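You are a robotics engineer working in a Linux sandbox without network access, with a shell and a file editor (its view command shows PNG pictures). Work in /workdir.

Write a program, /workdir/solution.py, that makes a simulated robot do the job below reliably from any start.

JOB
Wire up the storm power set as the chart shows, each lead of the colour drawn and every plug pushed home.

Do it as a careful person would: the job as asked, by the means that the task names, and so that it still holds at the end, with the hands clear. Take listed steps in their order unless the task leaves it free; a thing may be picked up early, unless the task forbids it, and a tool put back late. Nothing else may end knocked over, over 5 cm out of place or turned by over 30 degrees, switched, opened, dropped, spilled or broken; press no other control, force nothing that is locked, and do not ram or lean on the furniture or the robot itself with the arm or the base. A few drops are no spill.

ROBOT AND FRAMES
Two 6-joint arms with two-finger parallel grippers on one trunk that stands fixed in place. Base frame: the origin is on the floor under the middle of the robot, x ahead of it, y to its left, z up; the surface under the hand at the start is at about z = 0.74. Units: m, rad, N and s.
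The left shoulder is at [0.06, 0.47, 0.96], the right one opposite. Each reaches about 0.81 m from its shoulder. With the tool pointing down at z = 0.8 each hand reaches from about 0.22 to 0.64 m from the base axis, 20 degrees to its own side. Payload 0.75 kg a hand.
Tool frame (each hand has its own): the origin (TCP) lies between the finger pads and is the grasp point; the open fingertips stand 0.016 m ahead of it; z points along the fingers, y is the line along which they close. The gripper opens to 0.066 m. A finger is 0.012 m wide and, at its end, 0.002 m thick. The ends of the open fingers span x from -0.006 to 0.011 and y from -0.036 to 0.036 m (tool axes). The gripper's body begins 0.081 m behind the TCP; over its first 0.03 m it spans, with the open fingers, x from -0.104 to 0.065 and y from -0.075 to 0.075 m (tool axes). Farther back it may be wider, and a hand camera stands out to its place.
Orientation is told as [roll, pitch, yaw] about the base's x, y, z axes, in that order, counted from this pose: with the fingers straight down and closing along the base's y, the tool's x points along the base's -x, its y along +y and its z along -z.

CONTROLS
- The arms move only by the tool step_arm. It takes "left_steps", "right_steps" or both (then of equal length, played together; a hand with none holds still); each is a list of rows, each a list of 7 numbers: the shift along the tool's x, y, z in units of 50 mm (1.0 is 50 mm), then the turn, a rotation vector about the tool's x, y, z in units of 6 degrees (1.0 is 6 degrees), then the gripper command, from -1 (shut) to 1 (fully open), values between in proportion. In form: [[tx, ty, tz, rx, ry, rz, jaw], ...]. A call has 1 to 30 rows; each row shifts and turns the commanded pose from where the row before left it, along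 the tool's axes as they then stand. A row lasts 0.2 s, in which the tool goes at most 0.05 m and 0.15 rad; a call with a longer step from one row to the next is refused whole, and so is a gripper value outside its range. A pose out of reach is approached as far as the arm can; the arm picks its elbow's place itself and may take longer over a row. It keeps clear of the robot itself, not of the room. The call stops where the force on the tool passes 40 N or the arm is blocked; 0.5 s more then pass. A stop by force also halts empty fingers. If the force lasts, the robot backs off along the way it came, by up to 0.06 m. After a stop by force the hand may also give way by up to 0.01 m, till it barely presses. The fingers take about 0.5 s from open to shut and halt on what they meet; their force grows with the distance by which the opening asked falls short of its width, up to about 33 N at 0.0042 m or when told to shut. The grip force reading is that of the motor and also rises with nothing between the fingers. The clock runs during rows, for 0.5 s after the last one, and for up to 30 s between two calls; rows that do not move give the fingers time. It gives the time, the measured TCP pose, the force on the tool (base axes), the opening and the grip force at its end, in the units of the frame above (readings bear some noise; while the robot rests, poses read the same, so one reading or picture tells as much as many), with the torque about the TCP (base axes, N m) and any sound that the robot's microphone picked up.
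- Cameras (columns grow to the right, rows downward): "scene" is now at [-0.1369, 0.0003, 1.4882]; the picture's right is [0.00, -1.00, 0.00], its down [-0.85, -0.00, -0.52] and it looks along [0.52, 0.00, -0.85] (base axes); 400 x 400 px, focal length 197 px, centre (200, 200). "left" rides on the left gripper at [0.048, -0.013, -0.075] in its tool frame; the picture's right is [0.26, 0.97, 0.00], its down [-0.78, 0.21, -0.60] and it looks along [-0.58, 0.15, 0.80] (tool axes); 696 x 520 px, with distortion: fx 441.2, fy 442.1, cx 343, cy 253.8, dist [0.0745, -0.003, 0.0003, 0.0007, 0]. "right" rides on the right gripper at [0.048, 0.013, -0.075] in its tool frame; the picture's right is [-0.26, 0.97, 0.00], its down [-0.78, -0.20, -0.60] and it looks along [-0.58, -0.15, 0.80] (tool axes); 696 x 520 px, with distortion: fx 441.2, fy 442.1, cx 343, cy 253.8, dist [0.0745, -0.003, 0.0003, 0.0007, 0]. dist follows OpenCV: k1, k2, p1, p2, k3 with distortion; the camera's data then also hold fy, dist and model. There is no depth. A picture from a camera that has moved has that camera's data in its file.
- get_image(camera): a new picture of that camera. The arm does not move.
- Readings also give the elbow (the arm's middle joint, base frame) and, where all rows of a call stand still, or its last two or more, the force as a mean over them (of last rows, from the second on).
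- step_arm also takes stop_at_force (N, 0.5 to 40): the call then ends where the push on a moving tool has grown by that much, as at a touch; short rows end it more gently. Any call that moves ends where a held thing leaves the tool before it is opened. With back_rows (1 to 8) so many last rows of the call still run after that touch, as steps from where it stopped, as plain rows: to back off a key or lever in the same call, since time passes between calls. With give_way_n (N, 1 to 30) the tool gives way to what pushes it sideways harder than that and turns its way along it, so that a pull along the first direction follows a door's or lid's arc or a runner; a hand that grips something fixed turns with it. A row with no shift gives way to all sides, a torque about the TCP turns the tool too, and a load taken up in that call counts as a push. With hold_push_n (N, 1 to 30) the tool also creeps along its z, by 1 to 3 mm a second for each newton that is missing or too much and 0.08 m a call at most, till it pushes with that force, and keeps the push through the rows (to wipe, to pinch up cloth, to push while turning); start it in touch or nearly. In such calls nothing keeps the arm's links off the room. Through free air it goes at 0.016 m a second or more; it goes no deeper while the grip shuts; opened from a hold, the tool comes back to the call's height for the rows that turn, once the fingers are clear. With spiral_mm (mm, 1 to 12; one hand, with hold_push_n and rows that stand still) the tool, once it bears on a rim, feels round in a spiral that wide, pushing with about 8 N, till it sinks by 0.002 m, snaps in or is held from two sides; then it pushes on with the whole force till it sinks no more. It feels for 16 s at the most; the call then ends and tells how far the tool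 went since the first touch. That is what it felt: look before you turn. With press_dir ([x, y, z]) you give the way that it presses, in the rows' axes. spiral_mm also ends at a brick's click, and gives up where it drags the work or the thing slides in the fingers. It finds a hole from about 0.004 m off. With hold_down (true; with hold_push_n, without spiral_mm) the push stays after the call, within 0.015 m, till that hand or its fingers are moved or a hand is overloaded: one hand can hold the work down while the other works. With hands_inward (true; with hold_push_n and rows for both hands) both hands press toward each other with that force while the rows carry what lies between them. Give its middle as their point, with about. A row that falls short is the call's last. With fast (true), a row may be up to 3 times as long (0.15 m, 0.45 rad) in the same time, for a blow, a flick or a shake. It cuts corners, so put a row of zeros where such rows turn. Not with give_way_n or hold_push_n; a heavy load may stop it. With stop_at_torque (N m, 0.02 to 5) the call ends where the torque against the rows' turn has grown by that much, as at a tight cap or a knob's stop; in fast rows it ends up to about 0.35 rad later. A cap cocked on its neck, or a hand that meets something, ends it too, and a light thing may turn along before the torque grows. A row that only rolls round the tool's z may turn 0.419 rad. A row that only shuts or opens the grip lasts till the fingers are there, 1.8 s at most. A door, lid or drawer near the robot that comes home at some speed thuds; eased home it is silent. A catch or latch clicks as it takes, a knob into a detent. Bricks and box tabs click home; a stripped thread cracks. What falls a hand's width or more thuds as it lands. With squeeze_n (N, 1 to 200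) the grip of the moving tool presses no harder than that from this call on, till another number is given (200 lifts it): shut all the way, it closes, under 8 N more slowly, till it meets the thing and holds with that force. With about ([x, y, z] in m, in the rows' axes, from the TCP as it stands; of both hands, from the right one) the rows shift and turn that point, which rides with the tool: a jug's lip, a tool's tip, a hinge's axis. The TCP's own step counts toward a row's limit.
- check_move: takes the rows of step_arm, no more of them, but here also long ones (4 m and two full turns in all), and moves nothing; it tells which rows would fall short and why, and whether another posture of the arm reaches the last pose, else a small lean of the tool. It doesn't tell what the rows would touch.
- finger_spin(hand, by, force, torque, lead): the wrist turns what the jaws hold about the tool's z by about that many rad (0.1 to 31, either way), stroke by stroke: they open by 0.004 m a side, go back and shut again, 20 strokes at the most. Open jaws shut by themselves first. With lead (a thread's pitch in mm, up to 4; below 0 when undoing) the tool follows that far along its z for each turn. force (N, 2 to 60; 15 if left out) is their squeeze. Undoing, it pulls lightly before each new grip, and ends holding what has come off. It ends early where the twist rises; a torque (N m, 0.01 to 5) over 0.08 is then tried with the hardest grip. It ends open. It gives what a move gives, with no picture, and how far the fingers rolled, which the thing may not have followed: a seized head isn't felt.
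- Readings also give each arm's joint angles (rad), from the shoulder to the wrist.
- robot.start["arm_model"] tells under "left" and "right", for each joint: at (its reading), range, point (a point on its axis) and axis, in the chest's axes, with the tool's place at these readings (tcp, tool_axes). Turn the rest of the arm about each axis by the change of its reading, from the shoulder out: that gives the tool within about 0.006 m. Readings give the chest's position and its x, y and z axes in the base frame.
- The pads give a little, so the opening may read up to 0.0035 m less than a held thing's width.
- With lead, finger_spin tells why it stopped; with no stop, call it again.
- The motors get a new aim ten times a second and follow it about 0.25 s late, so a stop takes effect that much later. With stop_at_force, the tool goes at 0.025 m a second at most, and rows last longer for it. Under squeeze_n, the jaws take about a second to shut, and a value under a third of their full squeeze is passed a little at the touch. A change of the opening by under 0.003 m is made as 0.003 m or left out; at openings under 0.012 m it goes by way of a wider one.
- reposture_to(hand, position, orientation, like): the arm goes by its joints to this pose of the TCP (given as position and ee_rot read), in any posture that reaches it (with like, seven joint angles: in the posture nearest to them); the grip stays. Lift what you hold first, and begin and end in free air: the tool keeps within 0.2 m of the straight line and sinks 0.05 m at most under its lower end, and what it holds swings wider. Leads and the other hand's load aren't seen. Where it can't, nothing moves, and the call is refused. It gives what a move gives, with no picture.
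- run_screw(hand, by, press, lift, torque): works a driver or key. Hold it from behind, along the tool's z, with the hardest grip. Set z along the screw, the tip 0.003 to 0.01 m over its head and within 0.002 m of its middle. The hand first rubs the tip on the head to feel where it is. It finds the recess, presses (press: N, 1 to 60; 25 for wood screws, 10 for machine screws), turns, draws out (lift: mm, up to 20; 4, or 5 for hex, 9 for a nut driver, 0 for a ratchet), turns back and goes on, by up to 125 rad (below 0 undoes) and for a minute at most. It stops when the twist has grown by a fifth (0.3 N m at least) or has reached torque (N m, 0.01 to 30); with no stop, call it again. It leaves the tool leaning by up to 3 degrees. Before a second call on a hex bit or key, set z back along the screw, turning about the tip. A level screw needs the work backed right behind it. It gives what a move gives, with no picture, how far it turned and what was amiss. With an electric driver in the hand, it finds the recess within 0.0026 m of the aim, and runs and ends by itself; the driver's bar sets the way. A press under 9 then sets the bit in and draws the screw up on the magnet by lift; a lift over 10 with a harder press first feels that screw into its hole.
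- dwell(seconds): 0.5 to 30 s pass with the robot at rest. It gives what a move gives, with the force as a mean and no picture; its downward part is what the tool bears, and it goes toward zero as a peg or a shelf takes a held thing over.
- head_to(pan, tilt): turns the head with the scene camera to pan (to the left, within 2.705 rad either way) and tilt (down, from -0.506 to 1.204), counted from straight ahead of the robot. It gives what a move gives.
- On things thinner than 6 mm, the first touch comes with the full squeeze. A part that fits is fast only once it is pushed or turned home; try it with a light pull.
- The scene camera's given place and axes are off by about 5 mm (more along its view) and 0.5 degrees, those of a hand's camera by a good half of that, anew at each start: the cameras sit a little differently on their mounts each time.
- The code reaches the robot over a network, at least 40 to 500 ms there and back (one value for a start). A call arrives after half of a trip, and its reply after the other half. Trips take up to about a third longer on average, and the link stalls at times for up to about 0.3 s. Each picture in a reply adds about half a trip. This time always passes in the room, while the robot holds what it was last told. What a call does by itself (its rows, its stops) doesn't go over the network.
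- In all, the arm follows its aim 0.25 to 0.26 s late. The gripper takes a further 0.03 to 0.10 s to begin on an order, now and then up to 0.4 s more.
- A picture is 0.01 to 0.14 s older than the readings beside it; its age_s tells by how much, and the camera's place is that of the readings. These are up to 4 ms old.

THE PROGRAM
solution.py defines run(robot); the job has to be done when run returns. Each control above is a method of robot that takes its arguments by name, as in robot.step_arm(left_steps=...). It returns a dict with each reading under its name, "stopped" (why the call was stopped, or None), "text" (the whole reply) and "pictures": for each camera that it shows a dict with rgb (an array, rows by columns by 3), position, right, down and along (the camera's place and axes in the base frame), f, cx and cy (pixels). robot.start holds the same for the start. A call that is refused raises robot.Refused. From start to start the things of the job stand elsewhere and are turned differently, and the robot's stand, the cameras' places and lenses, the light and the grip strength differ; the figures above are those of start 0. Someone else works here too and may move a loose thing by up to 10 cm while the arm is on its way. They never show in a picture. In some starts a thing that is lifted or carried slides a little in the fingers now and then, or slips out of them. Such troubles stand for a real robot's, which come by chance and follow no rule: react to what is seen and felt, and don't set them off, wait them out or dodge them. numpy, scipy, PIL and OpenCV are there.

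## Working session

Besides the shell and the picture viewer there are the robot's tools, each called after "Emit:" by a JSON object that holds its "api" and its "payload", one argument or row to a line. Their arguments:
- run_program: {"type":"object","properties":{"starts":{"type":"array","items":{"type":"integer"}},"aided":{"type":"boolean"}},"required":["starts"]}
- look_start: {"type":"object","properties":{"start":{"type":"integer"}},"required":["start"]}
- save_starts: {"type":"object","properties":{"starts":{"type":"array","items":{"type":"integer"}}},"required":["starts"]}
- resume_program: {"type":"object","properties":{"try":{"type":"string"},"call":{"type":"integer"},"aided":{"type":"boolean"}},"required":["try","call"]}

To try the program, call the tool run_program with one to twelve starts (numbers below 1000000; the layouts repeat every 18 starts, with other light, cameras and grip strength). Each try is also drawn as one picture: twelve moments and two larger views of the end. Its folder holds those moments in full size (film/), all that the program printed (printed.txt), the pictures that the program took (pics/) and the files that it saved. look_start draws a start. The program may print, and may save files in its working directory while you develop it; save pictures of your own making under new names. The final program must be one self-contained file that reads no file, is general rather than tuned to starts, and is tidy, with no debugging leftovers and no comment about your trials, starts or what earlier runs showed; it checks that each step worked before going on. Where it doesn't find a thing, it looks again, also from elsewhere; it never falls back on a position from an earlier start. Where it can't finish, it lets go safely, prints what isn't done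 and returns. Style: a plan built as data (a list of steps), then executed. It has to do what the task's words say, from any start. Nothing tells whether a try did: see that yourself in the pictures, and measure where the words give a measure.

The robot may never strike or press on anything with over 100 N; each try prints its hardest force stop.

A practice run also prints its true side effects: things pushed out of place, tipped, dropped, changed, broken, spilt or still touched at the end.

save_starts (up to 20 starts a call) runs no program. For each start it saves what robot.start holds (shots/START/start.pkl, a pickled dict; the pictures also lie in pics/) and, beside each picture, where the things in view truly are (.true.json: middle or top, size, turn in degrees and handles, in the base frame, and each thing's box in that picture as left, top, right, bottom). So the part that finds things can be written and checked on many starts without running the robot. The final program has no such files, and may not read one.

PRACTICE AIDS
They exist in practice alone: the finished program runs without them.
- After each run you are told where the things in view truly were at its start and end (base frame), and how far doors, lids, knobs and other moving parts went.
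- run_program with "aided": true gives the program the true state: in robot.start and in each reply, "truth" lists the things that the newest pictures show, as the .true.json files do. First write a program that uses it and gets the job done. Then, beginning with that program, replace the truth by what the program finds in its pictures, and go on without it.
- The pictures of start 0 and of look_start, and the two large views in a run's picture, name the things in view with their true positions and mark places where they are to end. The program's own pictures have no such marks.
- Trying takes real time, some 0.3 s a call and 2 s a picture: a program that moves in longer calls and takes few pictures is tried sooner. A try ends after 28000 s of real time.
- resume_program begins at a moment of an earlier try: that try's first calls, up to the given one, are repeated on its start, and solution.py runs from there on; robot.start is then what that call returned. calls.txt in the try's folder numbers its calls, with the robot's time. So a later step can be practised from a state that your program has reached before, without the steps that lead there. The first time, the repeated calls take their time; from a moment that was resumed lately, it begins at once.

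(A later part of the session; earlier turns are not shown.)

```bash
cd /workdir; python3 dev/sm.py 033 146 147 150 151 154 152 157 160 148 156; cat src/h_fetch.py
```

```text
== 146 
  SUN-@111 [solar -] [SUN-]
  SUN+@215 [solar +] [SUN+]
  LAMP@316 [LAMP] [lamp]
  BAT+@424 [battery +] [BAT+]
  BAT-@531 [battery -] [BAT-]
  FAN@627 [fan] [FAN]
  REVIEW@763 
  END [] 767.3
== 147 
  SUN-@115 [solar -] [SUN-]
  SUN+@215 [solar +] [SUN+]
  LAMP@314 [LAMP] lay [lamp]
  BAT+@458 lay [battery +] [BAT+]
  FAN@601 [fan] gone364 s1 [FAN]
  BAT-@716 [battery -] [BAT-]
  REVIEW@853 
  END [] 857.4
== 148 
  SUN-@124 [solar -] gone78 s1 [SUN-]
  SUN+@266 [solar +] [SUN+]
  LAMP@375 [LAMP] lay SHIFTED249 lay miss281 [lamp]
  BAT+@601 [battery +] gone329 s1 [BAT+]
  FAN@725 [fan] [FAN]
  BAT-@839 THUD438 STOP438 [battery -] s1 nogrip486 s1 [BAT-]
  REVIEW@1027 again(BAT+)536 POP556 [BAT+]
  REVIEW@1151 
  END [] 1155.6
== 150 
  SUN-@119 [solar -] [SUN-]
  SUN+@224 [solar +] [SUN+]
  LAMP@324 [LAMP] [lamp]
  BAT+@440 [battery +] [BAT+]
  BAT-@539 [battery -] [BAT-]
  FAN@645 [fan] [FAN]
  REVIEW@742 again(SUN-)436 POP456 [SUN-]
  REVIEW@852 
  END [] 856.7
== 151 
  SUN-@119 [solar -] gone75 s1 [SUN-]
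  SUN+@237 [solar +] [SUN+]
  LAMP@324 [LAMP] [lamp]
  BAT+@443 [battery +] [BAT+]
  FAN@542 [fan] [FAN]
  BAT-@632 [battery -] [BAT-]
  REVIEW@760 
  END [] 763.4
== 152 
  SUN-@102 miss76 [solar -] [SUN-]
  LAMP@241 [LAMP] [lamp]
  BAT+@347 [battery +] [BAT+]
  FAN@437 miss275 [fan] gone294 s1 [FAN]
  SUN+@578 [solar +] [SUN+]
  BAT-@689 gone409 THUD422 POP430 miss455 UNSOUND458 lay nogrip479 nogrip494 HEMMED496 TUG502 s1 nogrip530 nogrip545 nogrip562 nogrip562
  REVIEW@961 EMPTY FAN EMPTY battery -
  FAN@988 s3 [FAN]
  BAT-@1064 HEMMED621 TUG627 s1 SHIFTED663 lay nogrip685 [battery -] s4 [BAT-]
  REVIEW@1318 
  END [] 1322.4
== 154 
  SUN-@120 [solar -] [SUN-]
  SUN+@234 [solar +] [SUN+]
  BAT+@340 [battery +] [BAT+]
  FAN@442 [fan] [FAN]
  LAMP@549 [lamp] [LAMP]
  BAT-@680 [battery -] [BAT-]
  REVIEW@835 
  END [] 839.0
== 156 
  SUN-@119 [solar -] [SUN-]
  SUN+@224 [solar +] [SUN+]
  LAMP@320 [LAMP] lay SHIFTED231 lay miss277 miss298 NOGO299 lay gone311 s1 gone315 s6 HEMMED331 TUG337 s1 nogrip365 [lamp]
  BAT+@811 [battery +] [BAT+]
  BAT-@919 [battery -] [BAT-]
  FAN@1021 [fan] gone554 s1 [FAN]
  REVIEW@1168 
  END [] 1172.9
== 157 
  SUN-@125 lay [solar -] [SUN-]
  SUN+@289 [solar +] [SUN+]
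  LAMP@398 [LAMP] lay [lamp]
  BAT+@558 [battery +] gone297 s1 [BAT+]
  FAN@682 [fan] [FAN]
  BAT-@794 [battery -] [BAT-]
  REVIEW@941 
  END [] 946.0
== 160 
  SUN-@123 lay [solar -] [SUN-]
  SUN+@297 [solar +] [SUN+]
  LAMP@400 [LAMP] [lamp]
  BAT+@534 lay [battery +] gone289 gone291 s1 [BAT+]
  FAN@706 [fan] [FAN]
  BAT-@824 [battery -] [BAT-]
  REVIEW@974 
  END [] 978.9
# ---------------------------------------------------------------- finding, picking up and laying down

class Finder(Planner):
    """Keeps track of the loose plugs, and of the places where taking one has failed."""

    def __init__(self, robot):
        super().__init__(robot)
        self.loose, self.last_seen = [], {}
        self.failures, self.at_work = [], np.zeros(3)

    def open_ends(self, lead):
        return [name for name in lead.ends if name not in self.plugged]

    def span(self, lead, point):
        """How far the point is from the lead's end that is plugged in."""
        return max([norm(point - self.cal.socket(end)[:3, 3]) for end in lead.ends if end in self.plugged], default=0)

    def socket_for(self, lead, kind, wish):
        """The lead's open socket that takes this kind of plug; the wished one if that does."""
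        names = [name for name in self.open_ends(lead) if SOCKETS[name].kind == kind]
        return names[0] if names and wish not in names else wish

    def owner(self, plug):
        """The lead of the plug's colour; of two, the one on whose side it lies, and rather an unfinished one."""
        y = self.in_row(middle(plug))[1]
        return max((lead for lead in LEADS if lead.colour == plug.colour),
                   key=lambda lead: y * lead.side + 0.24 * bool(self.open_ends(lead)))

    def failures_at(self, plug):
        return sum(norm(point - middle(plug)) < 0.02 for point in self.failures)

    def merit(self, plug):
        return plug.score - 0.07 * self.failures_at(plug)

    def plugs_of(self, lead):
        own = [plug for plug in self.loose if self.owner(plug) == lead and self.span(lead, middle(plug)) < LEAD_SPAN + 0.1]
        return sorted(own, key=self.merit, reverse=True)[:len(self.open_ends(lead))]

    def remember(self, plugs):
        """Add the plugs to the known ones, keeping the better of two sightings of the same."""
        for plug in plugs:
            same = [p for p in self.loose if p.colour == plug.colour and norm(middle(p) - middle(plug)) < 0.02]
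            if all(p.score < plug.score for p in same):
                self.forget(plug.colour, middle(plug), 0.02)
                self.loose.append(plug)
            if plug.score > 0.75:
                self.last_seen[self.owner(plug)] = middle(plug)

    def forget(self, colour, centre, reach):
        self.loose = [p for p in self.loose if p.colour != colour or norm(middle(p) - centre) > reach]

    def nearer_hand(self, y):
        return self.hands["left" if y + self.cal.row()[1, 3] > 0 else "right"]

    def overview(self, hand, y, colours, turn=0.0):
        """Look down on the table near y along the row, and note the plugs of these colours. Gives the picture."""
        for x, height in ((-0.27, 0.19), (-0.22, 0.19), (-0.17, 0.17), (-0.2, 0.13)):
            goal = self.cal.row() @ tool_pose([x, y, height - SOCKET_HEIGHT], -0.05, turn)
            if self.joints(hand, goal) is not None and self.clearance(goal, hand.FULL) > 0.02:
                hand.opening = hand.FULL
                self.travel(self.use(hand.name), goal)
                view = self.look(hand)
                self.sight_sockets(view, set(SOCKETS) - self.plugged, 0.015)
                for colour in colours:
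                    found = find_plugs(view, colour, self.table_grid())
                    note("found", colour=colour, plugs=[tuple(p) for p in found])  #D
                    self.remember(found)
                return view
        return None

    def survey(self, name):
        hand = self.hands[name]
        for y in (-0.06, 0.11, 0.28, 0.45):
            self.overview(hand, y * hand.side, KINDS_OF)

    def search(self, lead):
        """Look for a loose plug of the lead, from near its last known place outward."""
        self.at_work = self.last_seen.get(lead, self.cal.socket(lead.ends[1])[:3, 3])
        for turn in (0, 0.7, -0.7):
            for away in (0, 0.15, -0.15, 0.3, -0.3):
                y = np.clip(self.in_row(self.at_work)[1] + away, -0.5, 0.5)
                self.overview(self.nearer_hand(y), y, [lead.colour], turn)
                say("search", lead.ends, turn, away, ["%.2f" % self.merit(p) for p in self.plugs_of(lead)])  #D
                if any(self.merit(plug) > (0.62 if turn == 0 else 0.5) for plug in self.plugs_of(lead)):
                    return
        if not self.plugs_of(lead):
            raise Stuck(f"no loose {lead.colour} plug in sight")

    def cover(self, lead, plug):
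        """How far the plug lies inside the bow that the lead makes once it is plugged in."""
        x, y, _ = self.in_row(middle(plug))
        a, b = (SOCKETS[name].y for name in lead.ends)
        return np.clip(1.2 - np.hypot(x / (0.29 - 0.45 * abs(a - b)), (2 * y - a - b) / (abs(a - b) + 0.06)), 0, 0.4)

    def lead_order(self):
        """The order in which the finished leads come to lie least on the plugs of the others."""
        plugs = {lead: self.plugs_of(lead) for lead in LEADS}
        covers = {(a, b): sum(self.cover(a, plug) for plug in plugs[b]) for a, b in permutations(LEADS, 2)}
        return min(permutations(LEADS), key=lambda order: sum(covers[pair] for pair in combinations(order, 2)))


class Fetcher(Finder):
    """Gets a loose plug into a hand, or back onto the table."""

    def choose(self, lead):
        """The lead's plug to go on with, and its socket. The outer socket is served first and, unless that
        is much harder, with the plug nearer the devices, so that the lead doesn't cross itself."""
        if not any(self.merit(plug) > 0.6 for plug in self.plugs_of(lead)):
            self.search(lead)
        plugs, names = self.plugs_of(lead), self.open_ends(lead)[::-1]
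        plugs = [plug for plug in plugs if plug.score > plugs[0].score - 0.2]
        plugs.sort(key=lambda plug: (plug.kind != "usb", -self.in_row(middle(plug))[0]))
        holds = {name: self.holds(name) for name in names}

        def rated(order):
            pairs = [(plug, self.socket_for(lead, plug.kind, name)) for plug, name in zip(plugs, order)]
            return [(min(self.direct_grasp(plug.T, SOCKETS[name].kind, holds[name], 4)[0], 4), plug, name)
                    for plug, name in pairs]

        straight, crossed = rated(names), rated(names[::-1])
        pairs = crossed[::-1] if sum(o[0] for o in crossed) + 1.5 < sum(o[0] for o in straight) else straight
        say("choose", [("%.2f %.1f" % (p.score, c), p.kind, (self.in_row(middle(p))[:2] * 1e3).round(), n) for c, p, n in pairs])  #D
        plug = min((option[1] for option in pairs), key=self.failures_at)
        return plug, self.socket_for(lead, plug.kind, names[0])

    def places_for(self, lead, plug, name=None):
        """Free places for laying the plug down, with their costs, the best first. If a socket is named,
        places from which the plug can be taken for that one, even if its lead swings it aside."""
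        others = np.reshape([middle(p) for p in self.loose if norm(middle(p) - middle(plug)) > 0.012], (-1, 3))
        options = []
        for place in grid([-0.11, -0.15, -0.19], np.arange(-0.44, 0.45, 0.04), [HALF_HEIGHT - SOCKET_HEIGHT]).reshape(-1, 3):
            point = carry(self.cal.row(), place)
            if self.span(lead, point) < LEAD_SPAN and place[1] * lead.side >= 0.05 * abs(lead.side):
                cost = 60 * max(0.06 - norm(others - point, axis=1).min(initial=1), 0) + 4 * norm(point - middle(plug))
                options += [(cost + 0.5 * abs(turn), lying_at(point, heading(plug.T) + turn))
                            for turn in (0, 0.5, -0.5, 1, -1, 1.7, -1.7, 2.5, -2.5)]
        options.sort(key=lambda option: option[0])
        if name is None:
            return options[:200]
        holds = self.holds(name)
        grasps = {hand: Grasp(hand, tilt, 0, 0) for cost, hand, tilt in holds[::-1] if cost < holds[0][0] + 1.5}.values()
        swings = [np.eye(4)] + [pose([0.025, 0, 0], turned(yaw=yaw)) for yaw in (0.6, -0.6)]
        rated, best = [], np.inf
        for cost, T in options:
            for weight, swing in zip((2, 0.4, 0.4), swings):
                if cost < best + 1.2:
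                    cost += weight * min([self.grasp_cost(grasp, T @ swing, plug.kind) for grasp in grasps] + [3])
            if cost < best + 1.2:
                best = min(best, cost)
                rated.append((cost, T))
        return sorted(((cost - best, T) for cost, T in rated), key=lambda option: option[0])[:40]

    def grasp_for(self, lead, plug, name):
        """A grasp that serves to plug the plug in, or, if that is too awkward, to lay it down better."""
        holds = self.holds(name)
        if not holds:
            raise Trouble(f"no hand reaches {name}")
        cost, grasp = self.direct_grasp(plug.T, plug.kind, holds)
        detour = holds[0][0] + RELAY_COST[plug.kind]
        if cost > detour:
            more, relay = self.relay_grasp(plug.T, plug.kind, self.places_for(lead, plug, name))
            say("direct %.2f relay %.2f" % (cost, detour + more))  #D
            grasp = relay if detour + more < cost else grasp
        if grasp is None:
            raise Stuck(f"the {plug.colour} plug lies out of reach")
        return grasp

    def hemmed_in(self, plug):
        """Whether the plug lies under others that are plugged in, or has withstood two tries where it lies."""
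        (x, y, _), failures = self.in_row(middle(plug)), self.failures_at(plug)
        under = x > -0.055 and any(abs(y - SOCKETS[name].y) < 0.04 for name in self.plugged)
        return failures % 4 == 2 or under and failures == 0

    def close_in(self, lead, plug, name, felt):
        """Bring a hand over the plug and measure it from there. Gives the grasp, the plug, its socket and the picture."""
        grasp = None
        for _ in range(5):
            plug = plug._replace(kind=SOCKETS[name].kind)
            self.at_work = self.last_seen[lead] = middle(plug)
            if self.hemmed_in(plug):
                raise Stuck(f"the {plug.colour} plug is hemmed in")
            grasp = grasp or self.grasp_for(lead, plug, name)
            hand = self.use(grasp.hand.name)
            hand.opening = hand.FULL
            self.travel(hand, lying_flat(plug.T) @ grip_pose(*grasp[1:]) @ HOVER)
            view = self.look(hand)
            found = find_plugs(view, plug.colour, self.table_grid(middle(plug), 0.1), [plug])
            note("found", colour=plug.colour, plugs=[tuple(p) for p in found], wanted=tuple(plug))  #D
            self.forget(plug.colour, middle(plug), 0.03)
            self.remember(found)
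            found = [p for p in found if self.owner(p) == lead]
            if not found:
                raise Trouble(f"the {plug.colour} plug isn't where it was")
            seen = min(found, key=lambda p: norm(middle(p) - middle(plug)) - 0.1 * p.score)
            moved, turn = norm(middle(seen) - middle(plug)), abs(wrap(heading(seen.T) - heading(plug.T)))
            socket = name if felt and moved < 0.03 else self.socket_for(lead, seen.kind, name)
            say("near", hand.name, np.round(grasp[1:], 2), seen.kind, "%.2f moved %.0f turn %.2f" % (seen.score, moved * 1e3, turn), self.in_row(middle(seen)) * 1e3, np.degrees(heading(seen.T)).round())  #D
            if socket == name and moved < 0.015 and turn < 0.25 and self.grasp_cost(grasp, seen.T, plug.kind) < np.inf:
                return grasp, seen._replace(kind=plug.kind), name, view
            grasp, plug, name = None, seen, socket
        raise Trouble(f"the {plug.colour} plug doesn't keep its place")

    def on_table(self, T):
        """The pose of a plug that lies flat at the place of T."""
        return shifted(lying_flat(T), [0, 0, self.cal.table() + HALF_HEIGHT - carry(T, BODY_MIDDLE)[2]])

    def lower(self, hand, goal, opening=None):
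        """Come down on a pose along the fingers. The first stages teach the joints' lag; after them,
        just above a plug's height, the fingers may be set to an opening."""
        for back, learn in ((0.036, 0.8), (0.025, 0.6), (0.017, 0.5)):
            self.shift(hand, goal @ pose([0, 0, -back]), learn)
        if opening:
            hand.grip(opening)
        self.shift(hand, goal, 0, pace=0.13)
        say("  lower", gap(self.tool(hand), goal)[:3] * 1e3, hand.force)  #D

    def landing(self, grasp, plug, taken):
        """How far along a crowded plug the fingers best come down; after failures there, the next best."""
        options = [(crowding(taken, plug, along, 0.005) + 2 * crowding(taken, plug, along, 0) + 1500 * abs(along), along)
                   for along in np.arange(-3, 4) * 0.008
                   if along == 0 or self.grasp_cost(grasp, plug.T @ pose([along, 0, 0]), plug.kind) < np.inf]
        say("  landings", [(round(a * 1e3), round(c)) for c, a in options])  #D
        return sorted(options)[self.failures_at(plug) // 2 % len(options)][1]

    def work_in(self, grasp, plug, goal, taken, along):
        """Get the fingers round a crowded plug. They come down shut, so that no lead gets between them, part
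        just over the plug, go down beside it with as much room as the leads leave and comb along it to their place."""
        hand = grasp.hand
        width = 2 * KINDS[plug.kind].half_width + 0.012 * abs(np.sin(grasp.turn)) + 0.008 * abs(np.sin(grasp.lean))
        start = shifted(goal, along * lying_flat(plug.T)[:3, 0])
        room = min((0.005, 0.0085, 0.012), key=lambda room: crowding(taken, plug, along, room / 2 + 0.003) - 2500 * room)
        say("  room", room)  #D
        hand.grip(0.002)
        self.lower(hand, start, width + room)
        on_top = self.tool(hand)[2, 3] > start[2, 3] + 0.006 + 0.005 * abs(grasp.lean)
        if on_top or along and room == 0.005:
            hand.grip(width + room + (0.009 if on_top else 0.0035))
        for T in [start] * int(on_top) + [goal] * bool(along):
            self.shift(hand, T, 0, pace=0.3)

    def drag(self, grasp, plug, taken):
        """Pull whatever the fingers have closed on to the plug's freer side, so that it comes to lie anew."""
        free = -1 if np.sum(taken * AROUND[..., 1] * (norm(AROUND, axis=-1) < 0.03)) > 0 else 1
        for side, lean in product((free, -free), (0.3, -0.3, 0)):
            T, askew = self.on_table(plug.T) @ pose([-0.01, 0.025 * side, 0]), grasp._replace(lean=grasp.lean + lean)
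            if self.grasp_cost(askew, T, plug.kind) < np.inf:
                self.remember([plug._replace(T=T)])
                self.at_work = carry(T, BODY_MIDDLE)
                return self.shift(grasp.hand, shifted(T @ grip_pose(*askew[1:]), [0, 0, 0.003]), 0)
        self.remember([plug])

    def pick(self, grasp, plug, view):
        """Grip the lying plug and lift it, from under a lead if one lies on its front. Its width in the
        fingers tells its kind."""
        hand, taken = grasp.hand, clutter(view, plug)
        goal = self.on_table(plug.T) @ grip_pose(*grasp[1:])
        crowded = crowding(taken, plug, 0, 0.012) + crowding(taken, plug, 0.016, 0.005) > 15 or self.failures_at(plug) > 0
        along = self.landing(grasp, plug, taken) if crowded else 0
        say("  crowded", crowded, along, crowding(taken, plug, 0, 0.012), crowding(taken, plug, 0.016, 0.005))  #D
        if crowded:
            self.work_in(grasp, plug, goal, taken, along)
        else:
            hand.grip(opening_for(plug.kind))
            self.lower(hand, goal)
        say("down", gap(self.tool(hand), goal) * 1e3, hand.force)  #D
        hand.grip(hand.LIGHT, squeeze_n=10)
        say("gentle %.1f" % (hand.width * 1e3), hand.reply[hand.name + "_finger_force"])  #D
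        if hand.width > 2 * KINDS[plug.kind].half_width + 0.0005:
            self.shift(hand, goal @ pose([0, 0, -0.006]), 0)
            say("lifted %.1f" % (hand.width * 1e3))  #D
        if hand.width < 0.0175:
            hand.grip(hand.TIGHT, squeeze_n=200)
        kinds = [kind for kind in KINDS_OF[plug.colour] if -0.0027 < hand.width - 2 * KINDS[kind].half_width < 0.0003]
        say("width %.1f" % (hand.width * 1e3), kinds, hand.reply[hand.name + "_finger_force"])  #D
        self.forget(plug.colour, middle(plug), 0.015)
        if not kinds:
            self.look(hand)  #D
            if hand.holds_plug():
                self.drag(grasp, plug, taken)
            raise Trouble(f"the fingers didn't close on the {plug.colour} plug alone")
        hand.grasp = grasp._replace(turn=np.pi * round(grasp.turn / np.pi))
        hand.held = plug._replace(kind=kinds[0], T=inverse(grip_pose(grasp.tilt, 0, hand.grasp.turn)))
        drawn = shifted(goal, [0, 0, 0.005] - 0.025 * lying_flat(plug.T)[:3, 0])
        if along <= 0 and crowding(taken, plug, along + 0.018, 0.003) > 15 and self.strain(hand, [drawn, drawn @ HOVER], hand.width) < np.inf:
            say("  draw back")  #D
            goal = drawn
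            self.shift(hand, goal, 0)
        self.shift(hand, goal @ HOVER)
        self.check_grip(hand)

    def best_pull(self, lead, point, pieces):
        """The grasp, the piece of lead and the pull that best draw a plug from the point into the open,
        without straining the lead's other end."""
        options, best = [], (np.inf, None)
        for T, yaw in product(pieces, np.arange(12) * np.pi / 6):
            place, way = carry(T, BODY_MIDDLE), turned(yaw=yaw)[:, 0]
            end, apart = place + 0.09 * way, norm(place - point)
            own_side = min(self.in_row([place, end])[:, 1] * lead.side) >= 0
            if own_side and self.span(lead, end) < self.span(lead, place) + 0.02:
                cost = 20 * abs(apart - 0.07) + 12 * abs(self.in_row(end + (point - place) / 2)[0] + 0.15)
                options.append((cost + 1 - way @ (place - point) / apart, T, end - place))
        for cost, T, pull in sorted(options, key=lambda option: option[0])[:400]:
            for grasp in (Grasp(hand, 0.1, 0, 0) for hand in self.hands.values() if cost < best[0]):
                more = sum(self.grasp_cost(grasp, shifted(T, by), "banana") for by in (0, pull))
                best = cheapest(best, (cost + more, (grasp, T, pull)))
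        if best[1] is None:
            raise Trouble(f"no free piece of the {lead.colour} lead in sight")
        return best[1]

    def tug(self, lead, point):
        """Draw a plug that is stuck near the point into the open by its lead, held lightly so that it slides if it snags."""
        ys = np.clip(self.in_row(point)[1] + np.array([0, 0.1, -0.1]), -0.5, 0.5)
        views = filter(None, [self.overview(self.nearer_hand(y), y, []) for y in ys])
        pieces = [T for view in views for T in stretches(view, lead.colour, self.table_grid(point, 0.17))]
        grasp, T, pull = self.best_pull(lead, point, pieces)
        say("tug", grasp.hand.name, self.in_row(point) * 1e3, self.in_row(carry(T, BODY_MIDDLE)) * 1e3, np.degrees(heading(T)).round(), pull * 1e3)  #D
        hand = self.use(grasp.hand.name)
        self.travel(hand, T @ grip_pose(*grasp[1:]) @ HOVER)
        pieces = stretches(self.look(hand), lead.colour, self.table_grid(carry(T, BODY_MIDDLE), 0.05))
        pieces = [piece for piece in pieces if self.grasp_cost(grasp, piece, "banana") < np.inf]
        T = min(pieces, key=lambda piece: norm(gap(piece, T) * [1, 1, 1, 0, 0, 0.03]), default=T)
        goal = T @ grip_pose(*grasp[1:])
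        hand.grip(0.018)
        self.lower(hand, shifted(goal, [0, 0, -0.001]))
        hand.grip(0.002, squeeze_n=10)
        say("  cord", len(pieces), self.in_row(carry(T, BODY_MIDDLE)) * 1e3, np.degrees(heading(T)).round(), "%.1f" % (hand.width * 1e3), hand.reply[hand.name + "_finger_force"])  #D
        self.forget(lead.colour, point, 0.1)
        self.last_seen[lead] = point + pull
        for by in (0, pull):
            self.shift(hand, shifted(goal, by + np.array([0, 0, 0.008])), 0, pace=0.25)
        say("  tugged %.1f" % (hand.width * 1e3), hand.force)  #D
        self.look(hand)  #D
        self.let_go(hand)

    @staticmethod
    def check_grip(hand):
        if not hand.holds_plug():
            raise Trouble(f"the {hand.held.colour} plug slipped out of the fingers")

    def lay_down(self, hand, lead, name=None, tip=0.0):
        """Lay the held plug on the table: if a socket is named, so that it can be taken for that one.
        With tip, the hand leans so far that the plug rolls onto its next face."""
        plug, T = hand.held._replace(T=self.tool(hand) @ hand.held.T, score=0.8), None
        for wish, leans in ((name, [tip] if tip else (0, 0.2, -0.2)), (None, (0, 0.2, -0.2, 0.4, -0.4))):
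            if T is None:
                _, T, grasp = self.best_place(hand.grasp, plug.kind, self.places_for(lead, plug, wish), leans=leans)
        if T is None:
            raise Trouble(f"no place to lay the {lead.colour} plug down")
        say("lay down", self.in_row(carry(T, BODY_MIDDLE)) * 1e3, np.degrees(heading(T)).round(), grasp[1:])  #D
        goal, plug = T @ grip_pose(*grasp[1:]), plug._replace(T=T)
        self.travel(hand, goal @ HOVER)
        self.check_grip(hand)
        self.lower(hand, shifted(goal, [0, 0, 0.001]))
        self.let_go(hand)
        self.remember([plug])
        return plug

    def let_go(self, hand):
        """Open a little and draw the fingers back."""
        hand.grasp = hand.held = None
        hand.grip(max(hand.opening, hand.width + 0.013, 0.025))
        self.withdraw(hand)

    def withdraw(self, hand):
        """Move the tool back along its fingers or else upward, as far as the arm allows."""
        now = self.tool(hand)
        for goal in (now @ HOVER, shifted(now, [0, 0, 0.07]), shifted(now, [0.02, 0, 0.05]), now @ pose([0, 0, -0.04])):
            if self.joints(hand, goal) is not None:
                return self.shift(hand, goal)
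```

```bash
cd /workdir; cat src/g_grasp.py src/z_plan.py
```

```text
# ---------------------------------------------------------------- choosing a grasp

# The hand's tilt toward the pin, its lean sideways and its turn from the pin's heading.
Grasp = namedtuple("Grasp", "hand tilt lean turn")
TILTS = (0.35, 0.43, 0.27, 0.5, 0.2, 0.57, 0.12, 0.64)
HOVER = pose([0, 0, -0.08])
RELAY_COST = {"banana": 2.0, "barrel": 2.0, "usb": 3.0}


def grip_pose(tilt, lean=0.0, turn=0.0, width=2 * HALF_HEIGHT):
    """Pose of the tool in the axes of a lying plug, with the fingertips just over the table."""
    T = tool_pose(BODY_MIDDLE - [0.001, 0, 0], tilt, turn, lean)
    tips = grid([-0.006, 0.006], [-width / 2, width / 2], [0.016]).reshape(-1, 3) @ T[:3, :3].T
    return T @ pose([0, 0, (HALF_HEIGHT - 0.0005 + tips[:, 2].min()) / -T[2, 2]])


def opening_for(kind):
    return 2 * KINDS[kind].half_width + 0.016


def cheapest(*options):
    return min(options, key=lambda option: option[0])


class Planner(Cell):
    """Which hand is to hold a plug in which way. Options are rated by a cost; inf if impossible."""

    def strain(self, hand, poses, width, but=None):
        """Cost of the tool's poses near the limits of the arm and near the devices."""
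        cost = 0.0
        for T in poses:
            q = self.joints(hand, T)
            if q is None:
                return np.inf
            cost = max(cost, 2 * max(0.6 - q[2], 0) + 3 * max(0.3 - q[4], 0))
        room = min(self.clearance(T, width, but) for T in poses)
        return cost + 100 * max(0.009 - room, 0) if room > 0.003 else np.inf

    def grasp_cost(self, grasp, T, kind):
        tool = lying_flat(T) @ grip_pose(*grasp[1:])
        askew = 2 * abs(grasp.lean) + 4 * grasp.lean ** 2 + 2.5 * abs(np.sin(grasp.turn))
        return askew + self.strain(grasp.hand, [tool, tool @ HOVER], opening_for(kind))

    def best_roll(self, hand, held, name):
        """Cost and roll about the pin with which a plug, held so in the tool's axes, best goes in."""
        kind, best = SOCKETS[name].kind, (np.inf, 0.0)
        for roll in (0,) if kind == "usb" else (0, 0.15, -0.15, 0.3, -0.3, 0.45, -0.45, 0.6, -0.6):
            if 1.5 * abs(roll) < best[0]:
                poses = [self.cal.socket(name) @ pose(place, turned(roll)) @ inverse(held)
                         for place in ([0, 0, 0], [-0.055, 0, 0], [-0.065, 0, 0.04])]
                cost = 1.5 * abs(roll) + self.strain(hand, poses, 2 * KINDS[kind].half_width + 0.008, name)
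                best = cheapest(best, (cost, roll))
        return best

    def holds(self, name):
        """The hands and tilts with which the socket can be served, with their costs."""
        options = [(2 * abs(tilt - TILTS[0]) + self.best_roll(hand, inverse(grip_pose(tilt)), name)[0], hand, tilt)
                   for hand in self.hands.values() for tilt in TILTS]
        return sorted((option for option in options if option[0] < np.inf), key=lambda option: option[0])

    def best_lean(self, hand, tilt, turn, T, kind, limit=np.inf):
        """Cost and grasp, with the lean and the slight turn that suit a plug lying at T best."""
        best = limit, None
        for skew in (0, 0.3, -0.3):
            for lean in (0, 0.1, -0.1, 0.2, -0.2, 0.3, -0.3, 0.45, -0.45):
                if 2 * abs(lean) + 4 * lean ** 2 + 2.5 * abs(np.sin(skew)) < best[0]:
                    grasp = Grasp(hand, tilt, lean, turn + skew)
                    best = cheapest(best, (self.grasp_cost(grasp, T, kind), grasp))
        return best if best[1] else (np.inf, None)

    def direct_grasp(self, T, kind, holds, limit=np.inf):
        """Cost and grasp for a plug lying at T that serves to plug it in."""
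        best = np.inf, None
        for cost, hand, tilt in holds:
            more, grasp = self.best_lean(hand, tilt, 0.0, T, kind, min(best[0], limit) - cost)
            best = cheapest(best, (cost + more, grasp))
        return best

    def best_place(self, grasp, kind, places, limit=np.inf, leans=(0, 0.2, -0.2)):
        """Cost, pose and grasp for laying a plug, held by the grasp, at one of the rated places."""
        best = limit, None, None
        for cost, T in places:
            for lean in leans:
                if cost + 2 * abs(lean) + 4 * lean ** 2 < best[0]:
                    held = Grasp(grasp.hand, grasp.tilt, lean, np.pi * round(grasp.turn / np.pi))
                    best = cheapest(best, (cost + self.grasp_cost(held, T, kind), T, held))
        return best if best[2] else (np.inf, None, None)

    def relay_grasp(self, T, kind, places):
        """Cost and grasp for a plug lying at T that serves to lay it down at one of the places."""
        best = np.inf, None
        for turn in (0, np.pi):
            for tilt in (0.2, 0.0, 0.4, -0.2, 0.6):
                for hand in self.hands.values():
                    cost, grasp = self.best_lean(hand, tilt, turn, T, kind, best[0])
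                    if grasp:
                        cost += 0.3 * abs(tilt - 0.2) + 0.1 * turn
                        best = cheapest(best, (cost + self.best_place(grasp, kind, places, best[0] - cost)[0], grasp))
        return best


# ---------------------------------------------------------------- the plan

SETTING_UP = [("find_devices",), ("calibrate", "left"), ("survey", "left"), ("calibrate", "right"), ("survey", "right")]
ROUNDS = 5


def wiring(leads):
    """Later rounds only have work to do where the review finds a socket empty or a lead was left undone."""
    return ([("connect", lead) for lead in leads] + [("review",)]) * ROUNDS + [("stand_clear",)]


def attempt(worker, action, *arguments):
    """Carry out one step; if it fails, get the hands free. Gives whether it worked."""
    say("#####", action, arguments, max(h.reply["clock"] for h in worker.hands.values()))  #D
    try:
        getattr(worker, action)(*arguments)
        return True
    except Exception as trouble:
        say("FAILED", trouble if isinstance(trouble, Trouble) else __import__("traceback").format_exc())  #D
        print(f"Step {action} failed: {trouble}")
        with suppress(Exception):
            worker.recover()
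        return False


def run(robot):
    robot = Tap(robot)  #D
    worker = Checker(robot)
    if any(all(attempt(worker, *step) for step in SETTING_UP) for _ in range(2)):
        for step in wiring(worker.lead_order()):
            attempt(worker, *step)
    missing = [name for name in SOCKETS if name not in worker.plugged]
    print(f"Not done: no plug is home in {', '.join(missing)}." if missing else "All twelve plugs are home.")
    say("END", missing, max(h.reply["clock"] for h in worker.hands.values()))  #D
```

```bash
cd /workdir; cat src/i_insert.py src/j_review.py
```

```text
# ---------------------------------------------------------------- plugging in

PATIENCE = 4000
HELD = [0.003, 0.003, 0.003, 0.02, 0.08, 0.02]

# The tip's way to the hole: depth, share of the miss that is learnt, whether to look; then the aims of the tries.
APPROACH = [(-0.042, 0.8, False), (-0.029, 0.6, True), (-0.017, 0.5, True), (-0.01, 0.4, False), (-0.004, 0.4, False)]
ASIDES = 0.001 * np.array([(0, 0.5), (0, 1.7), (0, -0.7), (-1.3, 0.5), (1.3, 0.5), (0, 0.5)])

# The pushes that take a plug home: force, and how far the hand bears to the left and upward meanwhile.
PUSHES = [(10, 0, 0), (15, 0, 0), (19, 0, 0), (23, 0, 0), (26, 0, 0), (29, 0, 0), (26, 0, -0.0015),
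          (26, 0, 0.0015), (26, 0.002, 0), (26, -0.002, 0), (32, 0, 0)]

# How a plug was brought to its socket: the grasp, the plug in the tool's axes, its roll and the socket as then seen.
Seat = namedtuple("Seat", "grasp held roll socket")


def tip_of(plug):
    return carry(plug.T, [KINDS[plug.kind].pin_length, 0, 0])


def fit_near(view, plug, starts):
    """The best fit of a held plug from several starting shifts; none is good whose top isn't bare."""
    steps, windows = (any_steps, (2, 1.5, 1, 0.7, 0.4)) if plug.colour == "white" else (colour_steps, (3, 2, 1.2, 0.7, 0.4))
    fits = [fit_plug(view, plug._replace(T=plug.T @ nudge(start)), HELD, windows, steps) for start in starts]
    fits = [fit._replace(score=fit.score * np.interp(bare_share(view, fit), (0, 0.8, 0.95), (0, 0.7, 1))) for fit in fits]
    return max(fits, key=lambda fit: fit.score)


class Wirer(Fetcher):
    """Puts held plugs into their sockets."""

    def __init__(self, robot):
        super().__init__(robot)
        self.seats, self.lead, self.wary = {}, None, True

    def see_held(self, hand):
        """Measure how the plug sits in the fingers; it must not have slid far, nor have a lead caught on it.
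        Gives the picture, with the plug and fingers masked."""
        view = self.look(hand)
        view.free[:] = 1
        guess = hand.held._replace(T=view.tool @ hand.held.T)
        fit = fit_near(view, guess, grid([-0.002, 0.002], [0], [-0.002, 0, 0.002], [0], [0], [0]).reshape(-1, 6))
        if fit.score < 0.65:
            starts = grid([-0.007, 0, 0.007], [0], [-0.004, 0, 0.004], [0], [-0.2, 0, 0.2], [0]).reshape(-1, 6)
            fit = max(fit, fit_near(view, guess, starts), key=lambda fit: fit.score)
        d = inverse(guess.T) @ fit.T  #D
        say("  held %.2f" % fit.score, (carry(d, [KINDS[fit.kind].pin_length, 0, 0]) - [KINDS[fit.kind].pin_length, 0, 0]) * 1e3, np.degrees(rotvec(d[:3, :3])), "w %.1f" % (hand.width * 1e3))  #D
        note("held", held=tuple(fit._replace(T=inverse(view.tool) @ fit.T)), guess=tuple(hand.held))  #D
        if fit.score < 0.58 and self.wary:
            raise Trouble(f"the {fit.colour} plug doesn't sit well in the fingers")
        if fit.score > 0.45:
            fit = fit._replace(T=inverse(view.tool) @ fit.T)
            along = fit.T[:3, 0] * [1, 0, 1] / norm(fit.T[[0, 2], 0])
            across = np.array([0, np.sign(fit.T[1, 1]), 0])
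            R = np.column_stack([along, across, cross(along, across)])
            hand.held = fit._replace(T=pose(tip_of(fit) - KINDS[fit.kind].pin_length * along, R))
        for finger in fingers(FINGER, hand.width):
            view.hide(carry(view.tool, finger + [0, hand.held.T[1, 3], 0]), 3)
        for part in PARTS[hand.held[:2]]:
            view.hide(carry(view.tool @ hand.held.T, part), 4)
        return view

    def see_socket(self, view, name, guess):
        """The socket's pose, with its place as this picture shows it, where it does."""
        for y, z in ((0, 0), (0, -3), (0, 3), (3, 0), (-3, 0), (0, -6), (0, 6)):
            fit = fit_socket(view, SOCKETS[name], guess @ pose([0, 0.001 * y, 0.001 * z]), [0.003] * 3 + [0.01] * 2)
            if fit: say("  socket %.2f" % fit[2], gap(fit[0], guess)[:3] * 1e3, np.sqrt(np.diag(fit[1])[:3]) * 1e3)  #D
            if fit and fit[2] > (0.9 if y or z else 0.8) and norm(gap(fit[0], guess)[:3]) < 0.009:
                return pose(fit[0][:3, 3], guess[:3, :3])
        return guess

    def tool_at(self, hand, socket, depth):
        """Tool pose at which the held plug's tip is that deep in the socket."""
        return socket @ pose([depth - KINDS[hand.held.kind].pin_length, 0, 0]) @ inverse(hand.held.T)

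    def tip_in(self, hand, socket):
        return carry(inverse(socket) @ self.tool(hand), tip_of(hand.held))

    def line_up(self, hand, name, roll, aside, stages):
        """Bring the tip before the hole in ever shorter steps that all go forward, since such steps
        stop most exactly. Gives the socket's pose, set aside by that much and rolled as the plug is."""
        socket, offset = self.cal.socket(name), pose([0, *aside], turned(roll))
        for depth, learn, look in stages:
            self.shift(hand, self.tool_at(hand, socket @ offset, depth), learn)
            self.check_grip(hand)
            if norm(self.tip_in(hand, socket @ offset)[1:]) > (0.016 if learn > 0.5 else 0.009):
                say("  at", depth * 1e3, self.tip_in(hand, socket) * 1e3, hand.force)  #D
                raise Trouble(f"the {hand.held.colour} plug is held back on its way to {name}")
            if look:
                socket = self.see_socket(self.see_held(hand), name, socket)
            say("  at", depth * 1e3, self.tip_in(hand, socket) * 1e3, hand.force)  #D
        if self.clearance(self.tool_at(hand, socket @ offset, KINDS[hand.held.kind].pin_length), hand.width, name) < 0.002:
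            raise Trouble(f"the {hand.held.colour} plug has shifted too far in the fingers")
        note("lined", name=name, socket=socket, held=tuple(hand.held), roll=roll, aside=aside, tip=self.tip_in(hand, socket))  #D
        return socket @ offset

    def push(self, hand, socket, depth, force):
        """Aim the tip at that depth and push along the hole with that force besides. Gives the depth reached."""
        q = self.cal.joints(hand.name, self.tool_at(hand, socket, depth))
        hand.press(q, force * socket[:3, 0], self.tool(hand)[:3, :3] @ tip_of(hand.held))
        say("  push", force, self.tip_in(hand, socket) * 1e3, np.degrees(rotvec((inverse(socket) @ self.tool(hand) @ hand.held.T)[:3, :3])), hand.force, hand.snapped)  #D
        note("push", depth=depth, force=force, tip=self.tip_in(hand, socket), f=hand.force)  #D
        return self.tip_in(hand, socket)[0]

    def feel_in(self, hand, socket):
        """Ease the tip into the hole as far as the catch, so lightly that a miss doesn't turn the plug in the fingers."""
        catch, depth, force = min(KINDS[hand.held.kind].pin_length - 0.0055, 0.008), self.tip_in(hand, socket)[0], 2
        while depth < catch and force < np.interp(depth, (0.001, 0.003), (9, 18)):
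            last, depth = depth, self.push(hand, socket, max(depth + (0.0015 if depth < 0.003 else 0.004), 0), force)
            force += 3 * (depth < last + 0.001)
        return depth >= catch

    def push_home(self, hand, socket):
        """Push the plug along the hole as it lies in it, ever harder, until it snaps in or the fingers slide on it."""
        length, tip = KINDS[hand.held.kind].pin_length, self.tip_in(hand, socket)
        socket, depth = socket @ pose(tip * [0, 0.7, 0.7]), max(tip[0], length - 0.005)
        with suppress(Trouble):
            for force, *aside in PUSHES:
                if not hand.snapped and depth < length + 0.006:
                    depth = self.push(hand, socket @ pose([0, *aside]), depth + 0.001, force)
        if not hand.snapped: self.look(hand); note("pushed", socket=socket, held=tuple(hand.held), snapped=hand.snapped)  #D

    def pull_back(self, hand, socket):
        """Draw the held plug out of the socket; the pop that this may give means no harm."""
        pops = hand.pops
        for _ in range(2):
            if self.tip_in(hand, socket)[0] > -0.015:
                self.shift(hand, self.tool_at(hand, socket, -0.028), 0)
        hand.pops = pops

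    def leave(self, hand, name, socket):
        """Take the push off a plug that is home, and let go of it."""
        self.plugged.add(name)
        home = self.tool_at(hand, socket, KINDS[hand.held.kind].pin_length)
        hand.grasp = hand.held = None
        hand.ease(self.cal.joints(hand.name, home))
        self.let_go(hand)
        say("  in", name)  #D

    def insert(self, hand, name, roll, stages=APPROACH):
        """Plug in the plug that is held before the socket; on a miss aim a little aside. If it jams twice, give up this grasp."""
        jams = 0
        for aside in ASIDES:
            socket, hand.snapped, stages = self.line_up(hand, name, roll, aside, stages), False, APPROACH[2:]
            self.seats[name] = Seat(hand.grasp, hand.held, roll, socket)
            say("  enter", self.tip_in(hand, socket) * 1e3, aside)  #D
            if self.feel_in(hand, socket):
                self.push_home(hand, socket)
                jams += 1
            if hand.snapped:
                return self.leave(hand, name, socket)
            say("  MISSED", name)  #D
            self.pull_back(hand, socket)
            if jams == 2:
                break
        raise Trouble(f"the plug doesn't go into {name}")

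    def plug_in(self, lead, plug, name):
        """Put the plug into its socket, if need be by way of a better place on the table. It comes down
        well before the socket, clear of the leads beside that."""
        for relays in range(4):
            say("=====", name)  #D
            grasp, plug, name, view = self.close_in(lead, plug, name, felt=relays > 0)
            hand = grasp.hand
            self.pick(grasp, plug, view)
            name = self.socket_for(lead, hand.held.kind, name)
            on_side = hand.held.kind != SOCKETS[name].kind
            if hand.grasp.turn == 0 and grasp.tilt > 0.1 and not on_side:
                self.see_held(hand)
                cost, roll = self.best_roll(hand, hand.held.T, name)
                say("  for", name, "cost %.2f roll %.2f" % (cost, roll))  #D
                if cost < 2.5:
                    before = self.tool_at(hand, self.cal.socket(name) @ pose(R=turned(roll)), -0.055)
                    self.travel(hand, shifted(before, [0, 0, 0.04]))
                    return self.insert(hand, name, roll)
            plug = self.lay_down(hand, lead, name, tip=on_side * 0.75 * (-1) ** relays)
        raise Trouble(f"no grasp of the {lead.colour} plug serves for {name}")

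    def set_aside(self, hand):
        """Lay a plug that is still in the hand on the table, backing away from the sockets first."""
        if hand.held is not None:
            self.last_seen[self.lead] = carry(self.tool(hand), middle(hand.held))
            if hand.holds_plug():
                depth = self.in_row(carry(self.tool(hand), tip_of(hand.held)))[0]
                if depth > -0.03:
                    self.shift(hand, shifted(self.tool(hand), -(depth + 0.04) * self.cal.row()[:3, 0]), 0)
                self.lay_down(hand, self.lead)

    def recover(self):
        """After a mishap: get both hands empty and into free air."""
        for hand in self.hands.values():
            for _ in range(2):
                with suppress(Trouble):
                    self.set_aside(hand)
            with suppress(Trouble):
                if hand.opening <= hand.LIGHT or self.tool(hand)[2, 3] < self.cal.table() + 0.07:
                    self.let_go(hand)
            with suppress(Trouble):
                if hand.adrift:
                    self.park(hand)

    def connect(self, lead):
        """Plug in the open ends of the lead, trying anew after each mishap."""
        self.lead, mishaps = lead, 0
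        while self.open_ends(lead):
            if max(hand.reply["clock"] for hand in self.hands.values()) > PATIENCE:
                raise Trouble("this is taking too long")
            self.wary = mishaps % 4 < 3
            try:
                self.plug_in(lead, *self.choose(lead))
            except Trouble as trouble:
                say("TROUBLE", trouble)  #D
                self.failures.append(self.at_work)
                mishaps += 1
                if mishaps == 8:
                    raise
                self.recover()
                if isinstance(trouble, Stuck):
                    with suppress(Trouble):
                        self.tug(lead, self.at_work)
                    self.recover()


# ---------------------------------------------------------------- checking the work

# What a look at a socket shows: how far its plug stands out, and how much that speaks against its being home.
Finding = namedtuple("Finding", "out doubt")
SEATED = [0.003, 0.0015, 0.0004, 0.3, 0.02, 0.08]


class Checker(Wirer):
    """Makes sure that the plugs are still home, since handling one lead may pull at another."""

    def __init__(self, robot):
        super().__init__(robot)
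        self.grips_at_review, self.pressed = 0, set()

    def examine(self, view, name):
        """The finding for a socket in the picture; None if it is empty."""
        socket, guess, free = SOCKETS[name], self.cal.socket(name), view.free
        if spot_socket(view, socket, guess, 0.005)[1] > 0.89:
            return None
        for part in PARTS[socket.colour, socket.kind][:2]:
            view.hide(carry(guess, part), 6)
        rings = fit_socket(view, socket, guess, [0.001, 0.003, 0.003, 0.01, 0.01])
        home = pose(rings[0][:3, 3], guess[:3, :3]) if rings and rings[2] > 0.75 else guess
        view.free = free
        view.hide(carry(home, ring(0, 0.0125)), 1)
        starts = grid([0, -0.005, -0.01], [0], [0], [0], [0], [0, 0.2, -0.2]).reshape(-1, 6)
        fit = max((fit_plug(view, Plug(socket.colour, socket.kind, home @ nudge(start), 0), SEATED, (2, 1.5, 1, 0.7))
                   for start in starts), key=lambda fit: fit.score)
        view.free, off = free, inverse(home) @ fit.T
        say("  examine", name, "%.2f x %.1f yaw %.0f" % (fit.score, off[0, 3] * 1e3, np.degrees(heading(off))))  #D
        if fit.score < 0.35:
            return Finding(0.0, 1.5)
        return Finding(max(-off[0, 3] - 0.001, 0), max(-off[0, 3] / 0.003, abs(heading(off)) / 0.18))

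    def inspect(self):
        """Findings for all sockets that a plug has been brought to."""
        findings = dict.fromkeys(self.seats, Finding(0.0, 1.0))
        for y in (-0.385, -0.215, -0.06, 0.06, 0.215, 0.385):
            hand = self.hands["left" if y > 0 else "right"]
            names, goal = [name for name in self.seats if abs(SOCKETS[name].y - y) < 0.05], self.viewpoint(hand, y, 0.19, 0.9)
            if names and goal is not None:
                self.use(hand.name).opening = hand.FULL
                self.travel(hand, goal)
                view = self.look(hand)
                note("inspect")  #D
                findings.update({name: self.examine(view, name) for name in names})
        return findings

    def press_again(self, name, out, amiss):
        """Grip the plug in the socket as it was held, and push it. If it looks amiss and yet doesn't
        snap, plug it in anew. Gives whether it snapped at the push."""
        grasp, held, roll, socket = self.seats[name]
        hand, goal = self.use(grasp.hand.name), socket @ pose([-out, 0, 0]) @ inverse(held.T)
        say("===== again", name, out, amiss)  #D
        self.lead, hand.opening = LEAD_OF[name], opening_for(held.kind)
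        self.travel(hand, goal @ HOVER)
        self.lower(hand, goal)
        hand.grip(hand.LIGHT, squeeze_n=10)
        hand.grip(hand.TIGHT, squeeze_n=200)
        say("width %.1f" % (hand.width * 1e3))  #D
        self.plugged.discard(name)
        hand.grasp, hand.held, hand.snapped = grasp, held, False
        self.check_grip(hand)
        self.push_home(hand, socket)
        snapped = hand.snapped
        if snapped or not amiss:
            self.leave(hand, name, socket)
        else:
            self.pull_back(hand, socket)
            self.insert(hand, name, roll, APPROACH[1:])
        self.pressed.add(name)
        return snapped

    def review(self):
        """If anything was handled since the last review, look at all the sockets. Plugs that look amiss
        are pressed again; so are the others, until each pop that was heard is accounted for."""
        hands = self.hands.values()
        if self.grips_at_review == sum(hand.grips for hand in hands):
            return
        findings = self.inspect()
        self.grips_at_review, pops = sum(hand.grips for hand in hands), sum(hand.pops for hand in hands)
        for hand in hands:
            hand.pops = 0
        for name in [name for name, finding in findings.items() if finding is None]:
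            say("  EMPTY", name)  #D
            pops -= name in self.plugged
            self.plugged.discard(name)
            self.last_seen[LEAD_OF[name]] = self.seats.pop(name).socket[:3, 3]
        for name in sorted(self.seats, key=lambda name: -findings[name].doubt):
            amiss = name not in self.plugged or findings[name].doubt > 1 and name not in self.pressed
            if amiss or pops > 0:
                try:
                    pops -= self.press_again(name, findings[name].out, amiss)
                except Trouble:
                    say("TROUBLE", __import__("sys").exc_info()[1])  #D
                    self.recover()

    def stand_clear(self):
        self.recover()
        for hand in self.hands.values():
            hand.opening = hand.FULL
            self.park(hand)
```

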